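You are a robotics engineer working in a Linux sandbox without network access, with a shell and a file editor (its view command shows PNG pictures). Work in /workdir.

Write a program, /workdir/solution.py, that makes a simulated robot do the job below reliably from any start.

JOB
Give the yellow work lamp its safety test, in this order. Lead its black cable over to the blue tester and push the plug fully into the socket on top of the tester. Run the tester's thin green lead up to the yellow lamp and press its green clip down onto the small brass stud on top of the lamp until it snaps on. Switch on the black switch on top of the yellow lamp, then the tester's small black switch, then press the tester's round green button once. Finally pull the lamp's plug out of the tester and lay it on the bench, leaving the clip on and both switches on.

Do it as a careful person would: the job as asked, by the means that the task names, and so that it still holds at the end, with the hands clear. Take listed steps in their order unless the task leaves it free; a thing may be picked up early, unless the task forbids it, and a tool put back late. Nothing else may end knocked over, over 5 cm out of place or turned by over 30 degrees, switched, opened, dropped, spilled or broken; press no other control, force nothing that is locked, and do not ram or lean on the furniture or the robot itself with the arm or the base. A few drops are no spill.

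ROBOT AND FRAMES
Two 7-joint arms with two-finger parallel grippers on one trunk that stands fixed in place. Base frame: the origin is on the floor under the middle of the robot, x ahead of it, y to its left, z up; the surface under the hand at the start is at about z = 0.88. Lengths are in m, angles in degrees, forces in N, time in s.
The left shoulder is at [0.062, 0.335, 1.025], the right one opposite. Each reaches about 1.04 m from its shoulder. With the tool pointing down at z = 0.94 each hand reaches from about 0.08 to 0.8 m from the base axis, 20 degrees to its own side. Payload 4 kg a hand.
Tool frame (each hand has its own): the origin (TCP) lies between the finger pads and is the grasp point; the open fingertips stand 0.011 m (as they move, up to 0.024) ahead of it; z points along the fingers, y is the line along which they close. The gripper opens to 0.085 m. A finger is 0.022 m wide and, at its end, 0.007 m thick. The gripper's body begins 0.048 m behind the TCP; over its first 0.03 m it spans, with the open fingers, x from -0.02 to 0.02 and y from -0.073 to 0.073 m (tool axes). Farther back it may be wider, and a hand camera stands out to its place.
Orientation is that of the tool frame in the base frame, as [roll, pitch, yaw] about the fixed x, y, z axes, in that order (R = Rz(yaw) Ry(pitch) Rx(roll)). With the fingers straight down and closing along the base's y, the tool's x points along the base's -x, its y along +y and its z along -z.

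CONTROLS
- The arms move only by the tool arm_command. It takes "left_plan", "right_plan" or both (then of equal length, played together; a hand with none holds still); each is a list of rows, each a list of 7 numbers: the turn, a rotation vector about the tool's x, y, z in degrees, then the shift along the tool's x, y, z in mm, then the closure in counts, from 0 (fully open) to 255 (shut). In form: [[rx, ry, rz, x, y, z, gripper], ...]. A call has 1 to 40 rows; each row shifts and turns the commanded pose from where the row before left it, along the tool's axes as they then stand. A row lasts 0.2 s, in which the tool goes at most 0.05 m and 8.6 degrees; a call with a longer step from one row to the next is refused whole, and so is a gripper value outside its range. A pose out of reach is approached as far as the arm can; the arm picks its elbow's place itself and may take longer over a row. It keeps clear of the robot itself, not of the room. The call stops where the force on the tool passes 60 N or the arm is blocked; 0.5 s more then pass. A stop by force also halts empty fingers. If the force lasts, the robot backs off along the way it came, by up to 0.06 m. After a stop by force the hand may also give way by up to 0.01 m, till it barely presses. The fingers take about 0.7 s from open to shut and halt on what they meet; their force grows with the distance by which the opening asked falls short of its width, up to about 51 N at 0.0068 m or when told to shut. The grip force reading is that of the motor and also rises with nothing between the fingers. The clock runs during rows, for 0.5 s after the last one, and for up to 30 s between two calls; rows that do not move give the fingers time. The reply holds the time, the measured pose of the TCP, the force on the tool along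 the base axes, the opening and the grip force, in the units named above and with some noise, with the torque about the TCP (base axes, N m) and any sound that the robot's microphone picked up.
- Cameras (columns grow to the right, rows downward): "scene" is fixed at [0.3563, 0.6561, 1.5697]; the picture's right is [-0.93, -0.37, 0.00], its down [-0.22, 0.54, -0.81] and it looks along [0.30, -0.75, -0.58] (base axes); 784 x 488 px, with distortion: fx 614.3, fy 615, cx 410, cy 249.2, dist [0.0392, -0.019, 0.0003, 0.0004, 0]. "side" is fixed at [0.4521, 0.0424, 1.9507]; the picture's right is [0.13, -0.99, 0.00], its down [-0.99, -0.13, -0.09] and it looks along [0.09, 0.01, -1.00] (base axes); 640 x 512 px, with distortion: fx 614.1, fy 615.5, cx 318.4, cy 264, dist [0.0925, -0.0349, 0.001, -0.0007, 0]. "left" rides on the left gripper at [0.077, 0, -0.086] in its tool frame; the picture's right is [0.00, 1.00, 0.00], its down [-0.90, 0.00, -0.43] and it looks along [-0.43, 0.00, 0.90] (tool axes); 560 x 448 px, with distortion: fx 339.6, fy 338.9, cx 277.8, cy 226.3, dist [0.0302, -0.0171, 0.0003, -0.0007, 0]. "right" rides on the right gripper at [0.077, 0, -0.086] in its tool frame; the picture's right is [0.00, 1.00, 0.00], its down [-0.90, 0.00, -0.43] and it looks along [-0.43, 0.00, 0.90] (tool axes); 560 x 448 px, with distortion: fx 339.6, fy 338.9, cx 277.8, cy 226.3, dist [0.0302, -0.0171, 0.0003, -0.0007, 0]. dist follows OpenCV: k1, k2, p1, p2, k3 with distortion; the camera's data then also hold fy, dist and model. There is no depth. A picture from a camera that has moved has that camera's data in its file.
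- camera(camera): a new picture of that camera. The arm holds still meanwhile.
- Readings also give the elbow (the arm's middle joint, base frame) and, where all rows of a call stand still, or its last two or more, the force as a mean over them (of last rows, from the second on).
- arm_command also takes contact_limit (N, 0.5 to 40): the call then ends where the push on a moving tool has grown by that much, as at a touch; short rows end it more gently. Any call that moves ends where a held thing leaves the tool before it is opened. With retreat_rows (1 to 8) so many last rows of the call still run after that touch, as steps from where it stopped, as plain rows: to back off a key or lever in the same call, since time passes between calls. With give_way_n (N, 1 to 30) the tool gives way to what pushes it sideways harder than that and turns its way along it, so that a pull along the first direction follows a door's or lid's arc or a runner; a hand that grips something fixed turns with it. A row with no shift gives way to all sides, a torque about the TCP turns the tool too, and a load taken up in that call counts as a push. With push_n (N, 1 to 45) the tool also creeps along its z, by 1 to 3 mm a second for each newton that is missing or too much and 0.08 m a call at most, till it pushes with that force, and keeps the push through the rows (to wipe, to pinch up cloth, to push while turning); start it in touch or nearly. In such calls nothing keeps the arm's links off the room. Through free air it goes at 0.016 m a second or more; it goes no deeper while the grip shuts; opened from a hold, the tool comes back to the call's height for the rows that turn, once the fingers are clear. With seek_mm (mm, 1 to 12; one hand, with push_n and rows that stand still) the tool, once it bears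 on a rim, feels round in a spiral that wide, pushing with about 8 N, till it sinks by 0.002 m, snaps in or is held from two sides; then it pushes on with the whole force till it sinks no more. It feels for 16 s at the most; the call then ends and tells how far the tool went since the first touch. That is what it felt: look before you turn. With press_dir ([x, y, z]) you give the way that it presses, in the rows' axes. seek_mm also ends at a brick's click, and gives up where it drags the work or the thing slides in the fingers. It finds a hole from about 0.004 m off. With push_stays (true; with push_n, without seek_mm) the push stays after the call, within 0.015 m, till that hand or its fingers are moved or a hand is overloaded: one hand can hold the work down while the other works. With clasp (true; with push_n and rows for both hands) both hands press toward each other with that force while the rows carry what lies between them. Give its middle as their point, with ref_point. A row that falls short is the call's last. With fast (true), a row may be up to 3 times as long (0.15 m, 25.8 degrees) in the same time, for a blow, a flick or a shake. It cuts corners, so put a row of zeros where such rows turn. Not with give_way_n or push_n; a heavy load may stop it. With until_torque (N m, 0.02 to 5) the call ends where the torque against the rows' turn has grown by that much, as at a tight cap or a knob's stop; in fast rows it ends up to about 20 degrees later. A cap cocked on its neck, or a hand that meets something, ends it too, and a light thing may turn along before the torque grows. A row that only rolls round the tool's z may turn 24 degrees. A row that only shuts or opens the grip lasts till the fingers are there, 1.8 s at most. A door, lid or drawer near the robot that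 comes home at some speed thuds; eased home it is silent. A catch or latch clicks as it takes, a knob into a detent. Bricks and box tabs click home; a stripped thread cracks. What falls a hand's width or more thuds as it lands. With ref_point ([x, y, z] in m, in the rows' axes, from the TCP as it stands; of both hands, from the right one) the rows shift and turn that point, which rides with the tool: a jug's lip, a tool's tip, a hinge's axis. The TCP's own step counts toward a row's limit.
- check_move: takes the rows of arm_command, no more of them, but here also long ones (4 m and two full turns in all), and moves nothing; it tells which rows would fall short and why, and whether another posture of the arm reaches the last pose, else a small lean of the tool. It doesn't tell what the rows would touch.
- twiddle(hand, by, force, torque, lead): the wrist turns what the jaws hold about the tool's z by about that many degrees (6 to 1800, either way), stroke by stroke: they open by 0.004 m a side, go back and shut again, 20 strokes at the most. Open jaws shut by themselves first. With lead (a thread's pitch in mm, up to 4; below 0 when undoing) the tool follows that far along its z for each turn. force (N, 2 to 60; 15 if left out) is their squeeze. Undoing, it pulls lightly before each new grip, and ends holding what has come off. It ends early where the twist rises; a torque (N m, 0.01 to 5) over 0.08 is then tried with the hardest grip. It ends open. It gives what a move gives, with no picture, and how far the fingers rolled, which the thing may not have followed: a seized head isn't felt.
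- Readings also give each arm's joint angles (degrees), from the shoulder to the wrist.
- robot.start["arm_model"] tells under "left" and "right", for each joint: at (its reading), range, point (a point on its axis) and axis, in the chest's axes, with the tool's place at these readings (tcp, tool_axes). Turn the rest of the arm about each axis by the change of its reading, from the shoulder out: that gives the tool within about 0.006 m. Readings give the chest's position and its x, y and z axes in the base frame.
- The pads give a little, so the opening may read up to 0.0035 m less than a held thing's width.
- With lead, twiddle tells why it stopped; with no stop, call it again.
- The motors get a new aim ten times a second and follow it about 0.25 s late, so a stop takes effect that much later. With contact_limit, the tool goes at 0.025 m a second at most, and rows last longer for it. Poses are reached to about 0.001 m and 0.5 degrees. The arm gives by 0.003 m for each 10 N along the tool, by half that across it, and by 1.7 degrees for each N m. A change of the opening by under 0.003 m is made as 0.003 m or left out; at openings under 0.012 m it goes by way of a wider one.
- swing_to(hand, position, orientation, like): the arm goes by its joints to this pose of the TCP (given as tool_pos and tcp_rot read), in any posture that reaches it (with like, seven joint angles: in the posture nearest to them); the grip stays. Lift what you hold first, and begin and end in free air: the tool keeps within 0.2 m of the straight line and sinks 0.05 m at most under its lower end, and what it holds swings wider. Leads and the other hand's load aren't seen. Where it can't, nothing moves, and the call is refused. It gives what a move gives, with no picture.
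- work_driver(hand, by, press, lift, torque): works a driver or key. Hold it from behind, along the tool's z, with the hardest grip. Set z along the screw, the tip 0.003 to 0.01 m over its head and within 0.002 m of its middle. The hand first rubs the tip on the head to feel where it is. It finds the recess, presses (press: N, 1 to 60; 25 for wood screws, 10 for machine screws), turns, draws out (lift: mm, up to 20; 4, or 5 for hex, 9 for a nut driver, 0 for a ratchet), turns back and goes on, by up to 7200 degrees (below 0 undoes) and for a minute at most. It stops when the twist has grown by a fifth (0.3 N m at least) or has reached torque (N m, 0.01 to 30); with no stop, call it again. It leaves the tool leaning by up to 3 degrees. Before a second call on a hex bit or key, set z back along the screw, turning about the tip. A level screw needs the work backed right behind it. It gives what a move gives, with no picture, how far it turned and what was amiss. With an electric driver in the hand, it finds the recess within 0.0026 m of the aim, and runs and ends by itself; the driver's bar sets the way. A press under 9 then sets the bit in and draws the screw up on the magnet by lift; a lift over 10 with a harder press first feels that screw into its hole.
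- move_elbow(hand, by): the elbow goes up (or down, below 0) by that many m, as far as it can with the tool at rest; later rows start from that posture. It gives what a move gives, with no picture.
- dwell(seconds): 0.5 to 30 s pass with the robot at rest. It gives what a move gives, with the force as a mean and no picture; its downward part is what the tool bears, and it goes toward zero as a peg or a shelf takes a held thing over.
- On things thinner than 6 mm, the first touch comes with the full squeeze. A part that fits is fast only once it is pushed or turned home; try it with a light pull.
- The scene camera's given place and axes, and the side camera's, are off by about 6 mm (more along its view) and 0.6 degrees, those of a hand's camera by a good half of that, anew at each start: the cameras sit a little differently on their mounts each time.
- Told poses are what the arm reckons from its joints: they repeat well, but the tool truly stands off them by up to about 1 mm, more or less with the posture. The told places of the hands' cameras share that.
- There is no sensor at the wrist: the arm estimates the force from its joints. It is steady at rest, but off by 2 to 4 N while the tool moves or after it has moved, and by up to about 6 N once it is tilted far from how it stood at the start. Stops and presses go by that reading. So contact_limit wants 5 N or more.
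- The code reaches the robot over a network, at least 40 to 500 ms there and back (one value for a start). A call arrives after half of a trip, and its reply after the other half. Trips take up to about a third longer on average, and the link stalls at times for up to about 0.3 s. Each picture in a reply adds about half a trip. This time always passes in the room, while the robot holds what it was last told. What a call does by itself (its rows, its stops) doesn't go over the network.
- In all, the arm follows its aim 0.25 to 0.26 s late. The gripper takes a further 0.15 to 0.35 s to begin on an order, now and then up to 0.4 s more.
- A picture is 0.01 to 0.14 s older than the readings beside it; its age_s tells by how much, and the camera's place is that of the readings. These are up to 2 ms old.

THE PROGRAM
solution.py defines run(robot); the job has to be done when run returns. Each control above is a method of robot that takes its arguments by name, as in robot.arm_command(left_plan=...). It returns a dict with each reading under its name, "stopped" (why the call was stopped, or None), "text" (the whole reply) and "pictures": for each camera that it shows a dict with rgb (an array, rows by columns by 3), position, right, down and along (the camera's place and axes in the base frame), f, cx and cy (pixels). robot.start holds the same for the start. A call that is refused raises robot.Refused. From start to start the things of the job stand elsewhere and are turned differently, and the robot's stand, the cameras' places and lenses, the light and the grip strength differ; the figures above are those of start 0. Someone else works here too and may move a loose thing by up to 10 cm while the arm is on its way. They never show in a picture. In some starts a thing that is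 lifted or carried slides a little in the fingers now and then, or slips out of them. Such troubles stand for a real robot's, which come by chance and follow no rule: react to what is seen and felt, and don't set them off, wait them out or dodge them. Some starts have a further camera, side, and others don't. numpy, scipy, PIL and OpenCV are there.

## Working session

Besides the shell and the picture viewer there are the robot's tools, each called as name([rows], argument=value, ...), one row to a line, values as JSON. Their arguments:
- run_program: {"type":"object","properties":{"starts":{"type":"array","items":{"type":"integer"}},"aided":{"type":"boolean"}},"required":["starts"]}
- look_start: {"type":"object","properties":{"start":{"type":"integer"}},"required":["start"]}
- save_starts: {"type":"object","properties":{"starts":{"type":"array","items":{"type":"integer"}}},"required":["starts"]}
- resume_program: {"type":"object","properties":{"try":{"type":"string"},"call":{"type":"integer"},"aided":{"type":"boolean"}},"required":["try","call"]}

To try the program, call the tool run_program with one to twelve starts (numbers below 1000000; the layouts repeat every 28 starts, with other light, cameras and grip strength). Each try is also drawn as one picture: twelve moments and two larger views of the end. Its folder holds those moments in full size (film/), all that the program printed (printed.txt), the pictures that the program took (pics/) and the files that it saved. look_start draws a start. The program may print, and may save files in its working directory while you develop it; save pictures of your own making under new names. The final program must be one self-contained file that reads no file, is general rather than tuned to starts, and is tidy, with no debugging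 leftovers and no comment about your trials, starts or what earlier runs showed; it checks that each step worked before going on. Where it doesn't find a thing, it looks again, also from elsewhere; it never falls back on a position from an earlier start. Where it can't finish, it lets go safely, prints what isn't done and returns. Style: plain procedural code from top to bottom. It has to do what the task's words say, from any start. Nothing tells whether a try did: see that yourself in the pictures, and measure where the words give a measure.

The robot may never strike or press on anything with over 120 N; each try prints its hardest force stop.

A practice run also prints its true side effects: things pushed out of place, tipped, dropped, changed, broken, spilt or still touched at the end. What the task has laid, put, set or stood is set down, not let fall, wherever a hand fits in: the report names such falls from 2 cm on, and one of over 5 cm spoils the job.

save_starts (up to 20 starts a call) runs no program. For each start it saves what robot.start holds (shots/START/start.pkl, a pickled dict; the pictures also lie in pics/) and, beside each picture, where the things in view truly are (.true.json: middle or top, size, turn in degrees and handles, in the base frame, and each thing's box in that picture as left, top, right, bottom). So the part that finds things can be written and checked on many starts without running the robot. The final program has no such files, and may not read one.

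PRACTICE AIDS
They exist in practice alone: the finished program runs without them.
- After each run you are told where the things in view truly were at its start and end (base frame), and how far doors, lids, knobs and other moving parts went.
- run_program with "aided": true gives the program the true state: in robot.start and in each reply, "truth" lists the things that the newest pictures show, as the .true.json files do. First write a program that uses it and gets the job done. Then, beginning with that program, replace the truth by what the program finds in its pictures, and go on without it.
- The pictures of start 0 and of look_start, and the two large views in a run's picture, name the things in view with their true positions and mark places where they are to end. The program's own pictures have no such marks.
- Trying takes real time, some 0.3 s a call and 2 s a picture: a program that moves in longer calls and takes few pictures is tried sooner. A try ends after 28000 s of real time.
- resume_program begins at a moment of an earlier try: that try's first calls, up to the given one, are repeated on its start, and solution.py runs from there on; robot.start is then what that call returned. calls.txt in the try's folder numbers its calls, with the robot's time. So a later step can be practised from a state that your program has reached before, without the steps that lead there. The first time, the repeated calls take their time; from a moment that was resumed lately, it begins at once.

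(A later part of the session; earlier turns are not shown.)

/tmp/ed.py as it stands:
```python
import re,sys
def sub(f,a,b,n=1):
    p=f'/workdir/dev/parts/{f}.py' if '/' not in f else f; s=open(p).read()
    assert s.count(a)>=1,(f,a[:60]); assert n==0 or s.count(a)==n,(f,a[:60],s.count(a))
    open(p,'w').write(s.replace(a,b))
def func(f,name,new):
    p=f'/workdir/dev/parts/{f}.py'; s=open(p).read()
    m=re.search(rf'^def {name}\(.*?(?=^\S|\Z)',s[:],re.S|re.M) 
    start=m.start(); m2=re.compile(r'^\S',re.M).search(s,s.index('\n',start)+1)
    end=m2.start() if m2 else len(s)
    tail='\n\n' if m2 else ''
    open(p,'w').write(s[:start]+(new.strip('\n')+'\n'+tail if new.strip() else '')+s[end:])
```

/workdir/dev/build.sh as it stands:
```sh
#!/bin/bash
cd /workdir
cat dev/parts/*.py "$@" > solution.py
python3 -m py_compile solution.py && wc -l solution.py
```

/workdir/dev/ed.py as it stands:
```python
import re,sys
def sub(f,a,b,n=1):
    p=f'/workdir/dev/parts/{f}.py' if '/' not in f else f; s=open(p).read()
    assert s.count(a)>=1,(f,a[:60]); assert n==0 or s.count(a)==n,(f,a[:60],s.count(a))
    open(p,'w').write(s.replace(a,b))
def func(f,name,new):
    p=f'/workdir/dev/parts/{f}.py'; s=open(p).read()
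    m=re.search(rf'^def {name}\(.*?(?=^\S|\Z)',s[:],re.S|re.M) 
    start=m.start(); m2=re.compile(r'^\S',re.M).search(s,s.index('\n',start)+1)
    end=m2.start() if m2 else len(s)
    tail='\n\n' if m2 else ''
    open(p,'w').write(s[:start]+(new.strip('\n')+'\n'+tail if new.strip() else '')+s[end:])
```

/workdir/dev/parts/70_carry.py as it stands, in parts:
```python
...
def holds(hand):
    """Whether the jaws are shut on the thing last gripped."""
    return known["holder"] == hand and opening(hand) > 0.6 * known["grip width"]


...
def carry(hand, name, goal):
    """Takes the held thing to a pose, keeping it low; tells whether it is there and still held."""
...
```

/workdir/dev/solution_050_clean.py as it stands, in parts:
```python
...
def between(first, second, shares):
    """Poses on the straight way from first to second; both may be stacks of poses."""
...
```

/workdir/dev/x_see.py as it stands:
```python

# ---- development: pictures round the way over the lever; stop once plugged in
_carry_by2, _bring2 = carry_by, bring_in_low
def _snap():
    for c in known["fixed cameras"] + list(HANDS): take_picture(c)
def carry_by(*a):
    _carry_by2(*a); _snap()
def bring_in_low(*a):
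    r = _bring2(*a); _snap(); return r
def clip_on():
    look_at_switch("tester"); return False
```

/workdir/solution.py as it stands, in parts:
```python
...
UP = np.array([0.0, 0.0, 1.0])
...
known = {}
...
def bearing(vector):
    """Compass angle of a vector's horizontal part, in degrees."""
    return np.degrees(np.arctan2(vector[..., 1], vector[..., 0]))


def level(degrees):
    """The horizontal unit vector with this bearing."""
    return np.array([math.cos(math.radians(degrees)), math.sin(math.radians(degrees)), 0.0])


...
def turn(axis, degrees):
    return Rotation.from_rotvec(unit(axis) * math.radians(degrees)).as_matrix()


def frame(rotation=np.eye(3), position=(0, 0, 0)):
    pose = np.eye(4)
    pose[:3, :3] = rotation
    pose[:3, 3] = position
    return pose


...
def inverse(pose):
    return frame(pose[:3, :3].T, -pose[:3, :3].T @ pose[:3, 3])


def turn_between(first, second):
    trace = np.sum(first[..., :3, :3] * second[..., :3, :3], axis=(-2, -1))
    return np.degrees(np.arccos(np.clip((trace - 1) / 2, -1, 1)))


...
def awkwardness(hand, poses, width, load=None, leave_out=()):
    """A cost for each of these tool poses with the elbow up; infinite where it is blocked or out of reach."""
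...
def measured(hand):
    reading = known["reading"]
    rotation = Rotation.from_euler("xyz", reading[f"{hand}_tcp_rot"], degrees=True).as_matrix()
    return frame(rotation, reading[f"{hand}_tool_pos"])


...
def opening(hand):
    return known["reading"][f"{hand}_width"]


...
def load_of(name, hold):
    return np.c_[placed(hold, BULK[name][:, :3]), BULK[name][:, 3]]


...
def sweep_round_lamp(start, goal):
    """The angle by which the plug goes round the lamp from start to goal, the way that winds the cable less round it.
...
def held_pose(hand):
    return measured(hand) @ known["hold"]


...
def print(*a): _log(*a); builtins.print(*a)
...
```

View /tmp/a.png

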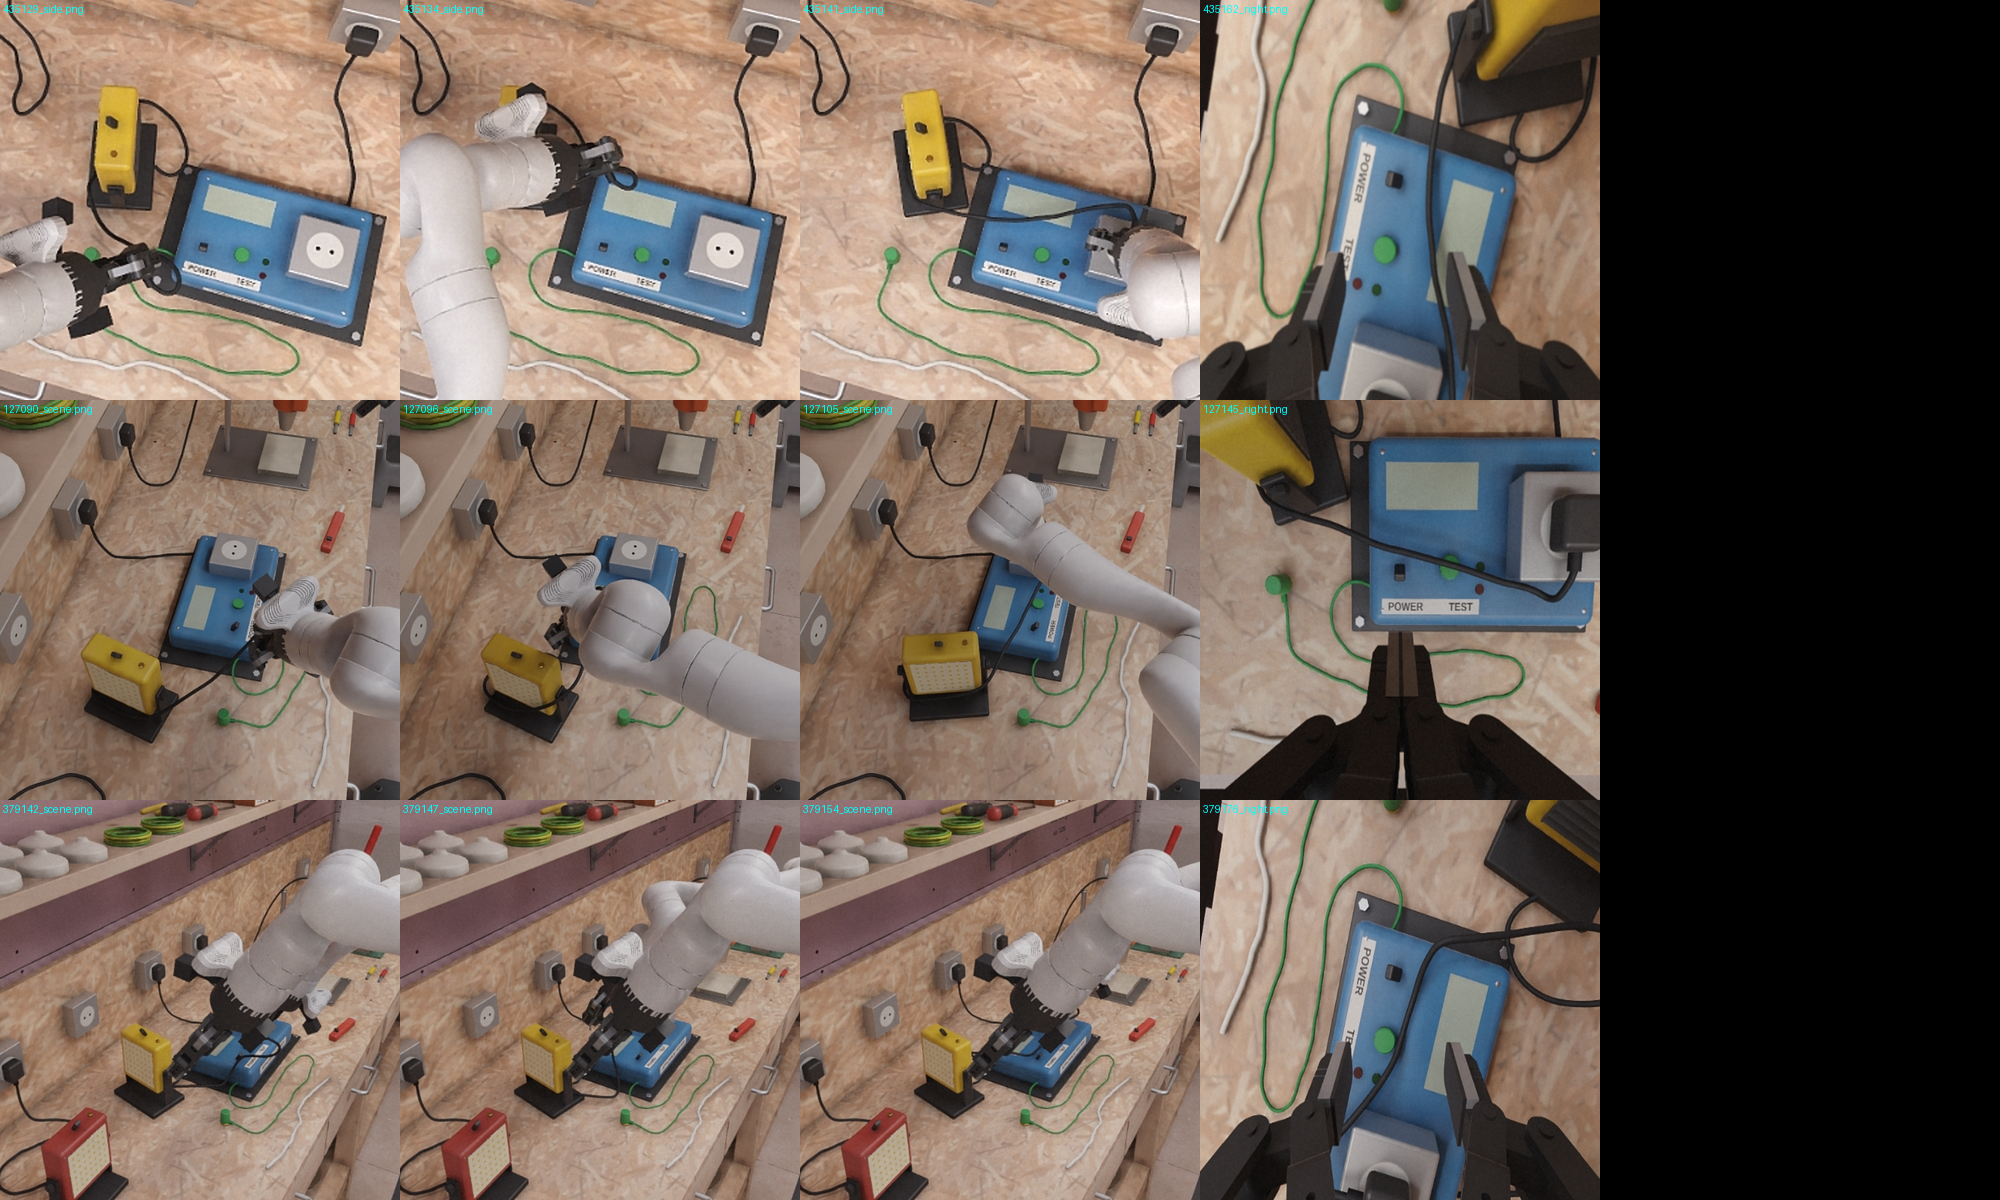

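```bash
cd /workdir && sed -n '/close_on left plug/,/lead_over_lever right/p' runs/056_start379/trace.txt | grep -v " pic \| fit \|best_find\|pose_in" | cut -c1-190 | head -120; grep -n "def tool_pose" -A8 dev/parts/*.py
```

```text
  53.9    close_on left plug [[-4.6, -35.0, 18.3] [165.0, 0.0, 90.0]] 0.010
  57.7      #25 arm_c L 13 {'contact_limit': 12} [771.4, 164.6, 932.4] [164.5, 3.2, 49.8] q [2, 59, -23, 37, 10, 74, -64] F [0.3, -0.2, 1.3] w 0.0324 
  59.3      #26 arm_c L 1  [771.4, 164.5, 932.8] [164.4, 3.2, 49.8] q [2, 59, -23, 37, 10, 74, -64] F [0.4, -0.2, 1.4] w 0.0105 
  59.3    close_on -> True
  59.3  take_hold -> left cpu 3.5
  59.3  insert_plug left
  61.1    #27 arm_c L 6  [765.5, 170.5, 985.7] [164.5, 3.2, 49.8] q [3, 57, -23, 31, 10, 82, -64] F [-1.0, 0.0, 0.9] w 0.0 ['stopped in row 6 (left hand): the held thing left the tool; ']
  61.1  insert_plug -> False
  61.1  put_away left plug (([[599.0, -244.9, 988.8] [0.0, 0.0, 89.9]],0),([[599.0, -244.9, 988.8] [-0.0, -0.0, -90.1]],4))
  61.1    lay_down left plug (([[599.0, -244.9, 988.8] [0.0, 0.0, 89.9]],0),([[599.0, -244.9, 988.8] [-0.0, -0.0, -90.1]],4))
  62.6      #28 arm_c L 1  [765.5, 170.7, 985.8] [164.5, 3.2, 49.8] q [3, 57, -23, 31, 10, 82, -64] F [-1.1, 0.0, 1.0] w 0.0321 
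  64.7      #29 arm_c L 6  [757.6, 179.6, 1043.8] [164.5, 3.2, 49.8] q [4, 56, -22, 20, 9, 92, -63] F [-0.1, -1.4, -0.1] w 0.0321 
  64.7      travel left [[752.8, 186.5, 1102.9] [164.5, 3.2, 49.8]] -> False cpu 2.1
  64.7    lay_down -> None cpu 2.1
  64.7    survey
  71.0      #30 arm_c L 16  [419.1, 360.5, 1269.7] [179.9, -35.0, 0.0] q [-24, -16, -8, 88, -12, 74, 15] F [-1.6, -2.2, 0.6] w 0.0853 
  71.0      travel left [[420.0, 360.0, 1270.0] [180.0, -35.0, 0.0]] -> True
  74.0      #31 swing R 0  [419.8, -359.9, 1269.4] [-179.9, -35.0, -0.2] q [-7, -16, 1, 89, -5, 73, 9] F [0.7, 1.4, 0.5] w 0.0853 
  78.2      #34 arm_c LR 12  [450.6, 230.0, 1189.6] [-179.6, -15.1, 79.8] q [-115, -32, -93, 63, -19, 106, -68] F [-1.4, -0.9, -0.2] w 0.0853 
  82.3      #37 arm_c LR 12  [450.1, 200.2, 1209.4] [179.8, -9.9, 0.1] q [-114, -15, -111, 68, -14, 96, -2] F [-0.7, -0.5, 0.2] w 0.0853 
  85.2      #40 arm_c LR 6  [499.8, 190.4, 1249.8] [-179.9, -34.8, -30.0] q [-104, 2, -114, 80, -10, 68, 21] F [-1.9, -0.6, 0.1] w 0.0853 
  88.1      #43 arm_c LR 5  [449.6, 250.6, 1270.1] [-179.9, -51.8, -10.0] q [-126, 24, -156, 103, 30, 51, -27] F [-1.2, -2.9, 0.4] w 0.0853 
  90.5      #46 arm_c LR 4  [420.0, 360.2, 1270.1] [-179.9, -35.3, 0.0] q [-125, 22, -143, 88, 23, 75, -15] F [-2.3, -4.4, 0.6] w 0.0853 
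  90.5      find_lamp (v32,v33,v35..10)
  90.5        likely_places (v32,v33,v35..10) yellow (1.045) -> ([[715.0, 80.0, 1045.0] [0.0, 0.0, 170.0]])
  90.5        stud_evidence (v35,v36,v38..8) [[719.7, 75.3, 880.0] [-0.0, -0.0, -13.3]] -> -0.16
  90.5        stud_evidence (v35,v36,v38..8) [[719.7, 75.3, 880.0] [0.0, 0.0, 166.7]] -> 0.45000002
  90.5      find_lamp -> True
  90.5      likely_places (v32,v33,v35..10) red (1.045) -> ([[650.0, 375.0, 1045.0] [0.0, 0.0, 90.0]])
  90.5    survey -> None cpu 1.0
  90.5  put_away -> None cpu 3.1
  90.5  find_loose plug
  90.5    likely_places (v32,v33,v35..10) black [0.898, 0.911, 0.96, 0.989] -> ([[785.0, 195.0, 911.0] [0.0, 0.0, 0.0]],[[755.0, 120.0, 911.0] [0.0, 0.0, 0.0]],[[740.0, 25.0, 911.0] [0.0, 0.
  96.2    #47 arm_c L 14  [741.4, 195.5, 1048.2] [-179.8, -20.1, 0.0] q [-152, -46, -134, 49, -33, 75, 5] F [-1.8, -2.4, 0.6] w 0.0853 
  98.2    #48 move_ L 0  [741.5, 195.8, 1048.7] [-179.8, -20.1, 0.0] q [-163, -42, -165, 49, -8, 70, -6] F [-0.9, -1.2, 1.0] w 0.0853 
  98.2    travel left [[741.6, 195.0, 1048.8] [180.0, -20.0, 0.0]] None -> True cpu 0.5
 101.2    #50 arm_c L 4  [696.4, 195.6, 1026.2] [-180.0, -40.3, 0.0] q [-145, -28, -149, 92, -15, 25, 0] F [-0.2, -3.5, 1.6] w 0.0853 
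 102.7    #51 move_ L 0  [696.8, 195.9, 1025.1] [-180.0, -40.2, 0.0] q [-152, -26, -159, 92, -2, 24, -11] F [-1.1, -3.5, 0.6] w 0.0853 
 102.7    travel left [[697.1, 195.0, 1025.6] [180.0, -40.0, 0.0]] None -> True cpu 0.6
 102.7    socket_is_filled (v49,v52) -> False
 102.7    likely_places (v49,v52) black [0.898, 0.911, 0.96, 0.989] -> ([[785.0, 195.0, 911.0] [0.0, 0.0, 0.0]],[[750.0, 125.0, 960.0] [0.0, 0.0, 0.0]],[[740.0, 380.0, 898.0] [0.0, 0.0, 0.0]
 102.7    map_cable left plug (v49,v52)
 102.7      WINDING 12
 102.7      cable_near (v49,v52) [0.782, 0.192, 0.912] -> arr(2286, 3)
 102.7    map_cable -> None cpu 0.7
 102.7  find_loose -> True cpu 3.6
 102.7  take_hold plug (([[599.0, -244.9, 988.8] [0.0, 0.0, 89.9]],0),([[599.0, -244.9, 988.8] [-0.0, -0.0, -90.1]],4))
 102.7    plan_carry plug (([[599.0, -244.9, 988.8] [0.0, 0.0, 89.9]],0),([[599.0, -244.9, 988.8] [-0.0, -0.0, -90.1]],4)) -> ((left,[[-4.6, -35.0, 18.3] [165.0, 0.0, 90.0]],0.010)) cpu 3.0
 110.8    #53 arm_c L 10  [745.1, 177.0, 982.5] [166.4, -0.5, 49.6] q [-161, -53, -144, 41, -37, 82, -45] F [0.2, -0.7, 1.4] w 0.0327 
 110.8    ELBOW OFF 0.031 predicted [-166, -51, -160, 41, -24, 79, -50]
 112.5    #54 move_ L 0  [745.2, 177.4, 983.4] [166.4, -0.5, 49.6] q [-167, -51, -162, 41, -22, 78, -50] F [-1.7, -0.1, 1.1] w 0.0327 
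 112.5    travel left [[745.9, 176.3, 983.5] [166.5, -0.5, 49.7]] -> True cpu 0.6
 112.5    close_on left plug [[-4.6, -35.0, 18.3] [165.0, 0.0, 90.0]] 0.010
 116.5      #56 arm_c L 14 {'contact_limit': 12} [756.1, 168.7, 928.6] [166.4, -0.5, 49.6] q [-160, -57, -142, 44, -40, 76, -43] F [-1.5, -1.4, 1.8] w 0.0327 
 118.1      #57 arm_c L 1  [756.2, 168.7, 929.0] [166.4, -0.6, 49.6] q [-160, -57, -142, 44, -40, 76, -43] F [-1.6, -1.6, 2.1] w 0.0105 
 118.1    close_on -> True
 118.1  take_hold -> left cpu 3.6
 118.1  insert_plug left
 120.1    #58 arm_c L 6  [750.0, 173.1, 982.1] [166.4, -0.5, 49.6] q [-161, -54, -141, 39, -40, 84, -45] F [-1.0, -1.2, 0.7] w 0.0105 
 120.1    lead_round_lamp left [[599.0, -244.9, 988.8] [0.0, 0.0, 89.9]]
 120.1      carry_by left ([0.821, 0.033, 0.97],[0.821, 0.033, 1.01],[0.849, 0.021, 0.97]..6) [[599.0, -244.9, 988.8] [0.0, 0.0, 89.9]]
 120.1      carry_by -> None
 120.1    lead_round_lamp -> None
 120.1  insert_plug -> False
 120.1  put_away left plug (([[599.0, -244.9, 988.8] [0.0, 0.0, 89.9]],0),([[599.0, -244.9, 988.8] [-0.0, -0.0, -90.1]],4))
 120.1    lay_down left plug (([[599.0, -244.9, 988.8] [0.0, 0.0, 89.9]],0),([[599.0, -244.9, 988.8] [-0.0, -0.0, -90.1]],4))
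 120.1      best_goal left plug (([[439.2, -134.7, 897.5] [0.0, -90.0, 0.0]],11.730),([[439.2, -134.7, 897.5] [45.0, -90.0, 0.0]],10.946),([[439.2, -134.7, 897.5] [90.0, -90.0, 0.0]],9.802).
 131.5      #63 arm_c L 31  [417.1, -46.0, 947.3] [165.0, 0.3, -45.0] q [-128, -37, -150, 79, -32, 76, 28] F [-0.2, 0.7, 0.2] w 0.01 
 133.1      #64 move_ L 0  [417.7, -45.6, 948.4] [165.0, 0.1, -44.9] q [-136, -35, -164, 79, -25, 73, 23] F [0.3, -0.1, 0.1] w 0.01 
 133.1      travel left [[417.9, -46.6, 949.1] [165.0, 0.0, -45.0]] [[0.035, -0.001, 0.023, 0.028]] -> True cpu 0.6
 135.8      #65 arm_c L 17 {'contact_limit': 6} [418.7, -45.2, 930.6] [165.1, 0.1, -44.9] q [-127, -38, -148, 80, -35, 74, 31] F [0.4, 2.1, 3.5] w 0.01 ['stopped in row 9 (left hand): the fo
 137.1      #66 arm_c L 1  [417.5, -45.7, 929.2] [165.0, 0.2, -44.9] q [-127, -38, -148, 81, -35, 74, 31] F [-1.2, 1.5, 0.7] w 0.0327 
 138.5      #67 arm_c L 3  [417.6, -45.7, 929.4] [165.0, 0.1, -44.9] q [-127, -38, -148, 81, -35, 74, 31] F [-1.2, 1.4, 0.5] w 0.0327 
 140.5      #68 arm_c L 6  [426.0, -37.6, 988.1] [165.1, 0.1, -44.9] q [-128, -35, -147, 74, -32, 83, 28] F [-0.1, 0.1, 1.3] w 0.0327 
 142.9      #69 arm_c L 4  [431.8, -32.5, 1047.2] [165.1, 0.1, -44.9] q [-130, -33, -147, 66, -31, 92, 25] F [-0.4, 0.1, 0.5] w 0.0327 
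 144.5      #70 move_ L 0  [431.6, -32.6, 1047.1] [165.1, 0.1, -44.9] q [-137, -32, -161, 66, -24, 89, 20] F [-0.1, 0.1, 0.5] w 0.0327 
 144.5      travel left [[432.4, -31.6, 1048.1] [165.1, 0.1, -44.9]] -> True cpu 0.8
 144.5    lay_down -> None cpu 3.6
 144.5    survey
 148.8      #71 arm_c L 14  [418.2, 359.5, 1269.4] [-180.0, -35.1, -0.2] q [-134, 20, -146, 88, 18, 74, -10] F [-3.0, -1.7, 0.6] w 0.0853 
 148.8      ELBOW OFF 0.035 predicted [-146, 18, -151, 88, 11, 73, -4]
 150.3      #72 move_ L 0  [418.3, 359.2, 1269.0] [-179.9, -35.0, -0.2] q [-145, 18, -151, 88, 12, 73, -4] F [-2.2, -2.2, 1.6] w 0.0853 
 151.6      #73 arm_c L 3  [418.3, 359.1, 1269.2] [-179.9, -35.1, -0.2] q [-145, 18, -151, 88, 12, 73, -4] F [-2.3, -2.1, 1.6] w 0.0853 
 152.8      #74 arm_c L 2  [420.1, 360.1, 1269.9] [-179.9, -35.0, -0.2] q [-145, 18, -151, 88, 12, 73, -4] F [-2.0, -1.8, 0.2] w 0.0853 
 152.8      travel left [[420.0, 360.0, 1270.0] [180.0, -35.0, 0.0]] -> True cpu 0.8
 160.9      #75 swing L 0  [420.1, 360.3, 1269.7] [-180.0, -34.8, -0.2] q [-8, -16, 1, 88, -5, 73, 9] F [-1.5, -2.6, 2.1] w 0.0853 
 163.9      #76 swing R 0  [419.9, -359.6, 1270.3] [180.0, -35.1, -0.1] q [-9, -16, 1, 89, -5, 73, 9] F [0.3, -0.4, -0.2] w 0.0853 
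 168.0      #79 arm_c LR 12  [450.7, 229.5, 1189.6] [-179.8, -15.1, 80.1] q [2, 18, -36, 64, 25, 108, -111] F [-0.9, -1.5, 0.8] w 0.0853 
 172.1      #82 arm_c LR 12  [450.5, 200.1, 1209.9] [-179.8, -10.1, 0.0] q [-18, 13, -53, 68, 16, 96, -31] F [-0.6, -1.0, 0.8] w 0.0853 
 175.0      #85 arm_c LR 6  [500.4, 190.6, 1249.8] [-179.9, -34.9, -30.0] q [-42, -2, -48, 80, -15, 68, 24] F [-1.3, -1.0, 0.8] w 0.0853 
 177.8      #88 arm_c LR 5  [449.6, 249.8, 1270.7] [-180.0, -52.1, -10.1] q [-44, -27, -25, 103, -39, 57, 35] F [-1.8, -4.0, 1.2] w 0.0853 
 180.2      #91 arm_c LR 4  [420.2, 360.2, 1270.4] [-180.0, -34.8, 0.1] q [-53, -18, -24, 88, -23, 78, 26] F [-1.4, -2.7, 0.3] w 0.0853 
 180.2      find_lamp (v77,v78,v80..10)
 180.2        likely_places (v77,v78,v80..10) yellow (1.045) -> ([[715.0, 80.0, 1045.0] [0.0, 0.0, 170.0]])
 180.2        stud_evidence (v80,v81,v83..8) [[719.8, 75.2, 879.9] [-0.0, -0.0, -13.0]] -> -0.16
 180.2        stud_evidence (v80,v81,v83..8) [[719.8, 75.2, 879.9] [0.0, 0.0, 167.0]] -> 0.45000002
 180.2      find_lamp -> True
 180.2      likely_places (v77,v78,v80..10) red (1.045) -> ([[650.0, 375.0, 1045.0] [0.0, 0.0, 90.0]])
 180.2    survey -> None cpu 1.4
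 180.2  put_away -> None cpu 5.0
 180.2  find_loose plug
 185.2    #92 arm_c R 13  [396.5, -73.0, 1049.9] [-180.0, -19.9, -0.1] q [-4, 16, -65, 101, 34, 65, -72] F [0.3, -0.7, -1.1] w 0.0853 
 186.7    #93 move_ R 0  [396.3, -72.7, 1049.9] [-179.9, -19.9, -0.1] q [5, 12, -51, 101, 29, 62, -66] F [0.8, -1.3, -1.4] w 0.0853 
 186.7    travel right [[396.8, -73.1, 1050.0] [180.0, -20.0, 0.0]] None -> True cpu 0.6
 190.0    #95 arm_c R 7  [348.0, -19.2, 1009.7] [179.7, -50.2, -29.9] q [62, 29, -25, 100, 55, 88, -137] F [1.3, -0.3, -1.5] w 0.0853 
 190.0    ELBOW OFF 0.034 predicted [54, 32, -37, 100, 59, 93, -141]
 191.4    #96 move_ R 0  [348.0, -19.6, 1009.8] [179.7, -50.0, -29.8] q [66, 28, -18, 100, 53, 85, -135] F [1.7, -0.8, -1.3] w 0.0853 
 191.4    travel right [[348.0, -19.9, 1009.8] [180.0, -50.0, -30.0]] None -> True
 191.4    socket_is_filled (v94,v97) -> False
 191.4    likely_places (v94,v97) black [0.898, 0.911, 0.96, 0.989] -> ([[515.0, 20.0, 898.0] [0.0, 0.0, 0.0]],[[515.0, -30.0, 960.0] [0.0, 0.0, 0.0]],[[495.0, -245.0, 911.0] [0.0, 0.0, 0.0]
 196.6    #98 arm_c R 13  [420.5, -360.5, 1270.0] [-179.7, -34.8, -0.2] q [60, -25, 34, 89, 28, 79, -22] F [-0.6, 0.5, -0.6] w 0.0853 
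 198.8    #99 move_ R 0  [420.5, -360.0, 1270.0] [-179.8, -34.9, -0.3] q [26, -18, 20, 89, 9, 73, -5] F [0.4, -0.2, 0.2] w 0.0853 
 198.8    travel right [[420.0, -360.0, 1270.0] [180.0, -35.0, 0.0]] -> True cpu 0.6
 201.2    #100 swing R 0  [419.6, -359.9, 1269.9] [-179.8, -34.9, -0.3] q [-7, -16, 2, 88, -5, 73, 8] F [1.0, 1.9, 0.2] w 0.0853 
 205.5    #101 arm_c L 13  [466.2, 15.6, 1040.2] [-179.9, -19.9, 0.0] q [13, 26, -50, 87, 40, 69, -71] F [-2.1, -1.5, 1.7] w 0.0853 
 207.4    #102 move_ L 0  [466.3, 16.1, 1040.5] [-180.0, -19.9, 0.0] q [28, 21, -25, 88, 27, 63, -62] F [-0.9, -1.9, 0.9] w 0.0853 
 207.4    travel left [[466.3, 16.2, 1040.4] [180.0, -20.0, 0.0]] None -> True cpu 0.6
 211.2    #104 arm_c L 10  [433.9, -58.8, 999.9] [180.0, -50.0, 44.9] q [67, 46, -6, 66, 47, 95, -124] F [-1.8, -3.1, -0.3] w 0.0853 
 211.2    travel left [[434.4, -59.1, 1000.3] [180.0, -50.0, 45.0]] None -> True
 211.2    socket_is_filled (v103,v105) -> False
dev/parts/10_geometry.py:70:def tool_pose(position, heading, tilt, roll=0.0):
dev/parts/10_geometry.py-71-    """Fingers leaning by tilt toward heading; with no roll the camera is on the upper side."""
dev/parts/10_geometry.py-72-    down = np.diag([1.0, -1.0, -1.0])
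dev/parts/10_geometry.py-73-    return frame(turn(UP, heading) @ turn([0, 1, 0], -tilt) @ down @ turn(UP, roll), position)
dev/parts/10_geometry.py-74-
dev/parts/10_geometry.py-75-
dev/parts/10_geometry.py-76-def between(first, second, shares):
dev/parts/10_geometry.py-77-    """Poses on the straight way from first to second; both may be stacks of poses."""
dev/parts/10_geometry.py-78-    first, second = np.broadcast_arrays(first, second)
```

```bash
cd /workdir && dev/build.sh && cat > /tmp/l15b.py <<'E'
import pickle,sys,numpy as np,warnings; warnings.simplefilter('ignore')
sys.path.insert(0,'/workdir'); import solution as S
from solution import *
k,hand,goal=pickle.load(open('/workdir/runs/055_start435/state.pkl','rb')); known.update(k)
def sh(x): return f"{np.round(x[:3,3]*1000).astype(int).tolist()} {np.round(Rotation.from_matrix(x[:3,:3]).as_euler('xyz',degrees=True)).astype(int).tolist()}"
lamp,here=known['lamp'],held_pose(hand)
start,sweep=bearing((here-lamp)[:3,3]),sweep_round_lamp(here,goal)
load=load_of('plug',known['hold']); tool=measured(hand)
for share in (0.25,0.5,0.75,1.0):
 for rise in (0.09,0.13,0.18,0.22,0.26):
  out=[]
  for reach in (0.08,0.11,0.14):
    spot=lamp[:3,3]+reach*level(start+sweep*share)+rise*UP
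    # the present pose, leant over toward any side, and turned about the upright
    ways=[(h,t,a) for h in range(0,360,45) for t in (0,15,30,45) for a in (-60,-30,0,30,60)]
    poses=np.array([frame(turn(level(h),t)@turn(UP,a)@here[:3,:3],spot) for h,t,a in ways])
    c=awkwardness(hand,poses@inverse(known['hold']),opening(hand),load)+turn_between(poses,here)/60
    i=np.argmin(c); out.append(f'{reach}: {np.isfinite(c).sum():3d} {c[i]:.1f} {ways[i]}' if np.isfinite(c[i]) else f'{reach}: -')
  print(share,rise,' | '.join(out))
E
python3 /tmp/l15b.py; python3 - <<'E'
from PIL import Image
import glob
fs=sorted(glob.glob('/workdir/runs/056_start379/pics/*scene.png')); print(fs)
W=Image.new('RGB',(1600,1000))
for i,f in enumerate(fs[1:5]): im=Image.open(f).convert('RGB'); im.thumbnail((800,500)); W.paste(im,(800*(i%2),500*(i//2)))
W.save('/tmp/a.png')
E
```

```text
2161 solution.py
0.25 0.09 0.08: - | 0.11:   6 1.4 (225, 30, -60) | 0.14:   9 0.5 (180, 15, 0)
0.25 0.13 0.08: - | 0.11:   8 1.5 (225, 30, -60) | 0.14:  24 0.4 (180, 15, 0)
0.25 0.18 0.08: - | 0.11:  44 0.7 (180, 15, 0) | 0.14:  32 0.3 (225, 15, 0)
0.25 0.22 0.08:  60 0.3 (270, 15, 0) | 0.11:  40 0.3 (225, 15, 0) | 0.14:  35 0.3 (270, 15, 0)
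0.25 0.26 0.08:  44 0.3 (225, 15, 0) | 0.11:  34 0.3 (270, 15, 0) | 0.14:  28 0.5 (270, 15, 0)
0.5 0.09 0.08: - | 0.11:   1 5.2 (315, 45, 60) | 0.14: -
0.5 0.13 0.08: - | 0.11:   7 1.5 (225, 15, 30) | 0.14:   7 0.8 (270, 15, 30)
0.5 0.18 0.08: - | 0.11:  22 0.5 (180, 15, 0) | 0.14:  23 0.6 (225, 15, 0)
0.5 0.22 0.08:  44 0.3 (270, 15, 0) | 0.11:  36 0.3 (270, 15, 0) | 0.14:  28 0.4 (270, 15, 0)
0.5 0.26 0.08:  40 0.3 (270, 15, 0) | 0.11:  29 0.3 (270, 15, 0) | 0.14:  21 0.6 (225, 30, 0)
0.75 0.09 0.08:  12 1.2 (315, 30, 0) | 0.11:  26 0.6 (0, 15, 0) | 0.14:  43 0.3 (315, 15, 0)
0.75 0.13 0.08:  39 0.3 (0, 0, 0) | 0.11:  48 0.0 (0, 0, 0) | 0.14:  35 0.2 (0, 0, 0)
0.75 0.18 0.08:  64 0.4 (0, 0, 0) | 0.11:  46 0.2 (0, 0, 0) | 0.14:  37 0.3 (270, 15, 0)
0.75 0.22 0.08:  56 0.2 (0, 0, 0) | 0.11:  49 0.3 (225, 15, 0) | 0.14:  38 0.3 (225, 15, 0)
0.75 0.26 0.08:  42 0.3 (225, 15, 0) | 0.11:  40 0.3 (225, 15, 0) | 0.14:  35 0.3 (225, 15, 0)
1.0 0.09 0.08:  36 0.5 (0, 15, 0) | 0.11:  15 1.2 (0, 15, 0) | 0.14: -
1.0 0.13 0.08:  81 0.0 (0, 0, 0) | 0.11:  84 0.0 (0, 0, 0) | 0.14:  94 0.0 (0, 0, 0)
1.0 0.18 0.08:  95 0.0 (0, 0, 0) | 0.11:  94 0.0 (0, 0, 0) | 0.14:  94 0.0 (0, 0, 0)
1.0 0.22 0.08:  89 0.0 (0, 0, 0) | 0.11:  87 0.0 (0, 0, 0) | 0.14:  83 0.0 (0, 0, 0)
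1.0 0.26 0.08:  79 0.0 (0, 0, 0) | 0.11:  78 0.1 (0, 0, 0) | 0.14:  76 0.1 (0, 0, 0)
['/workdir/runs/056_start379/pics/000_scene.png', '/workdir/runs/056_start379/pics/005_scene.png', '/workdir/runs/056_start379/pics/041_scene.png', '/workdir/runs/056_start379/pics/074_scene.png', '/workdir/runs/056_start379/pics/096_scene.png', '/workdir/runs/056_start379/pics/142_scene.png', '/workdir/runs/056_start379/pics/147_scene.png', '/workdir/runs/056_start379/pics/154_scene.png']
```

View /tmp/a.png

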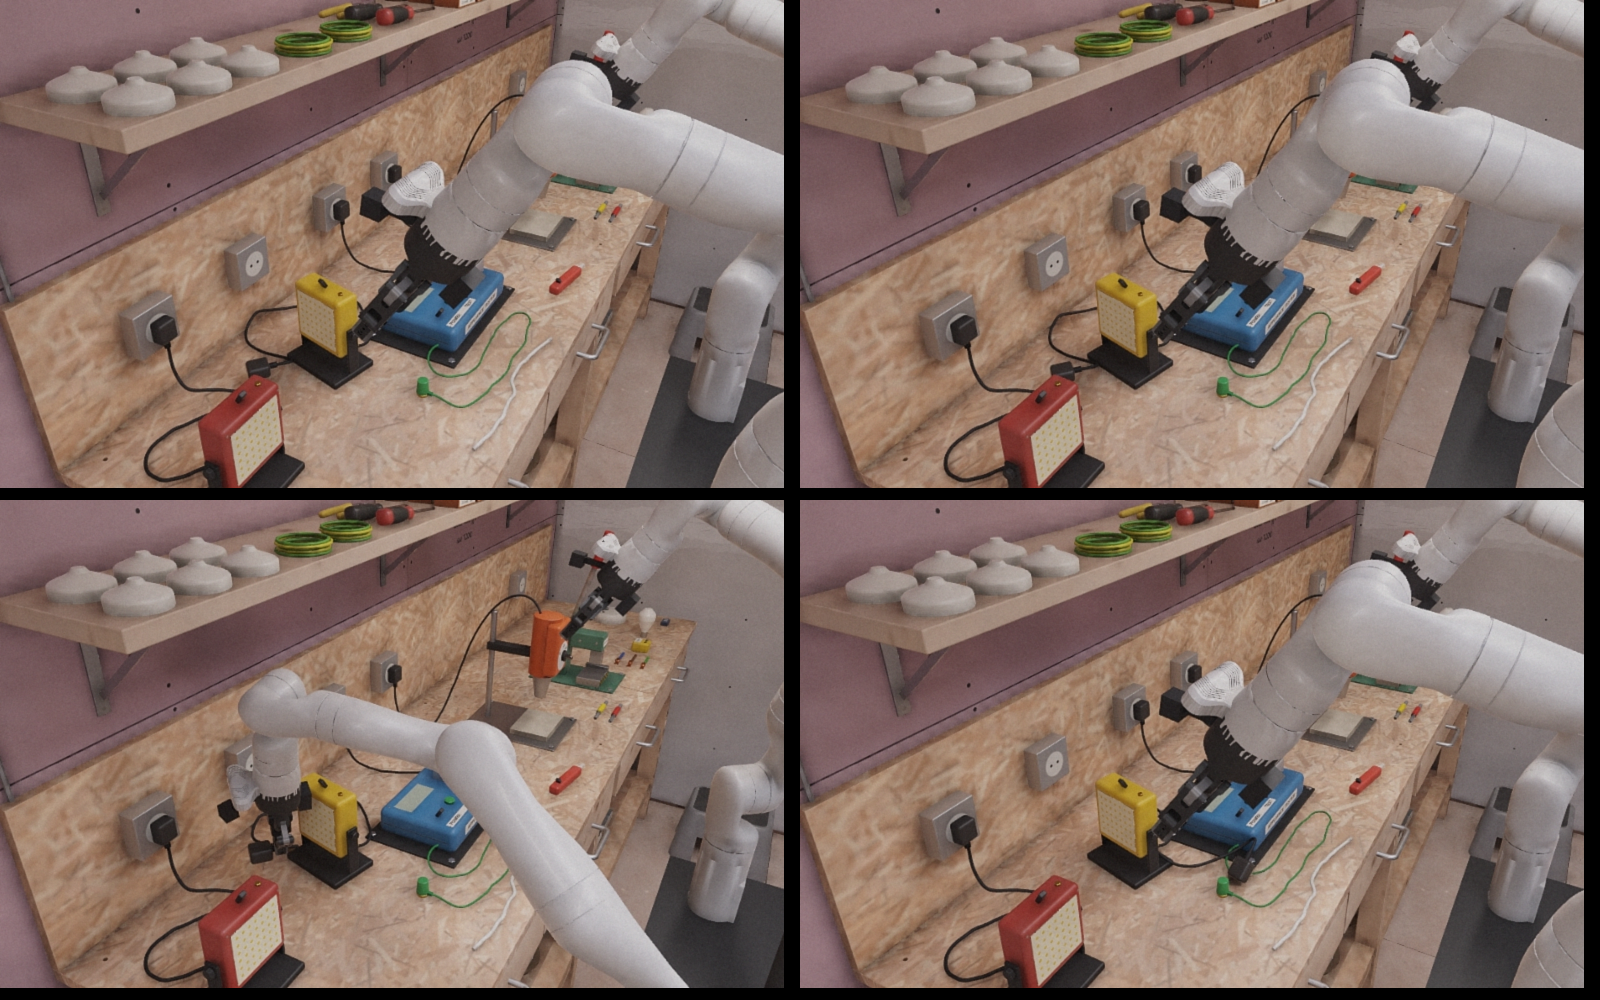

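```bash
cd /workdir && python3 - <<'E'
import sys; sys.path.insert(0,'dev')
from ed import sub, func
func('70_carry','carry_by','''
def carry_by(hand, spots, goal):
    """Takes the plug on its way to goal to the best of these spots, if it can; leaning forward adds to its reach."""
    here = held_pose(hand)
    poses = np.array([frame(turn((0, 1, 0), -lean) @ pose[:3, :3], spot)
                      for pose in between(here, goal, np.linspace(0, 1, 5)) for lean in (0, 15, 30) for spot in spots])
    costs = awkwardness(hand, poses @ inverse(known["hold"]), opening(hand), load_of("plug", known["hold"]))
    costs += 5 * poses[:, 2, 3] + turn_between(poses, here) / 200
    if holds(hand) and np.isfinite(costs.min()):
        carry(hand, "plug", poses[np.argmin(costs)])
''')
func('70_carry','lead_round_lamp','''
def lead_round_lamp(hand, goal):
    """Where the lamp is in the way, takes the plug low past it."""
    lamp, here = known["lamp"], held_pose(hand)
    start, sweep = bearing((here - lamp)[:3, 3]), sweep_round_lamp(here, goal)
    for share in (0.5, 0.85) if abs(sweep) >= 110 else ():
        carry_by(hand, [lamp[:3, 3] + reach * level(start + share * sweep) + rise * UP
                        for reach in (0.11, 0.14, 0.17) for rise in (0.09, 0.13, 0.18)], goal)
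''')
sub('70_carry','for z in (0.19, 0.23)','for z in (0.16, 0.2)')
E
awk 'length>120{print FILENAME": "FNR}' dev/parts/*.py; dev/build.sh dev/trace.py dev/x_see.py
```

```text
2255 solution.py
```

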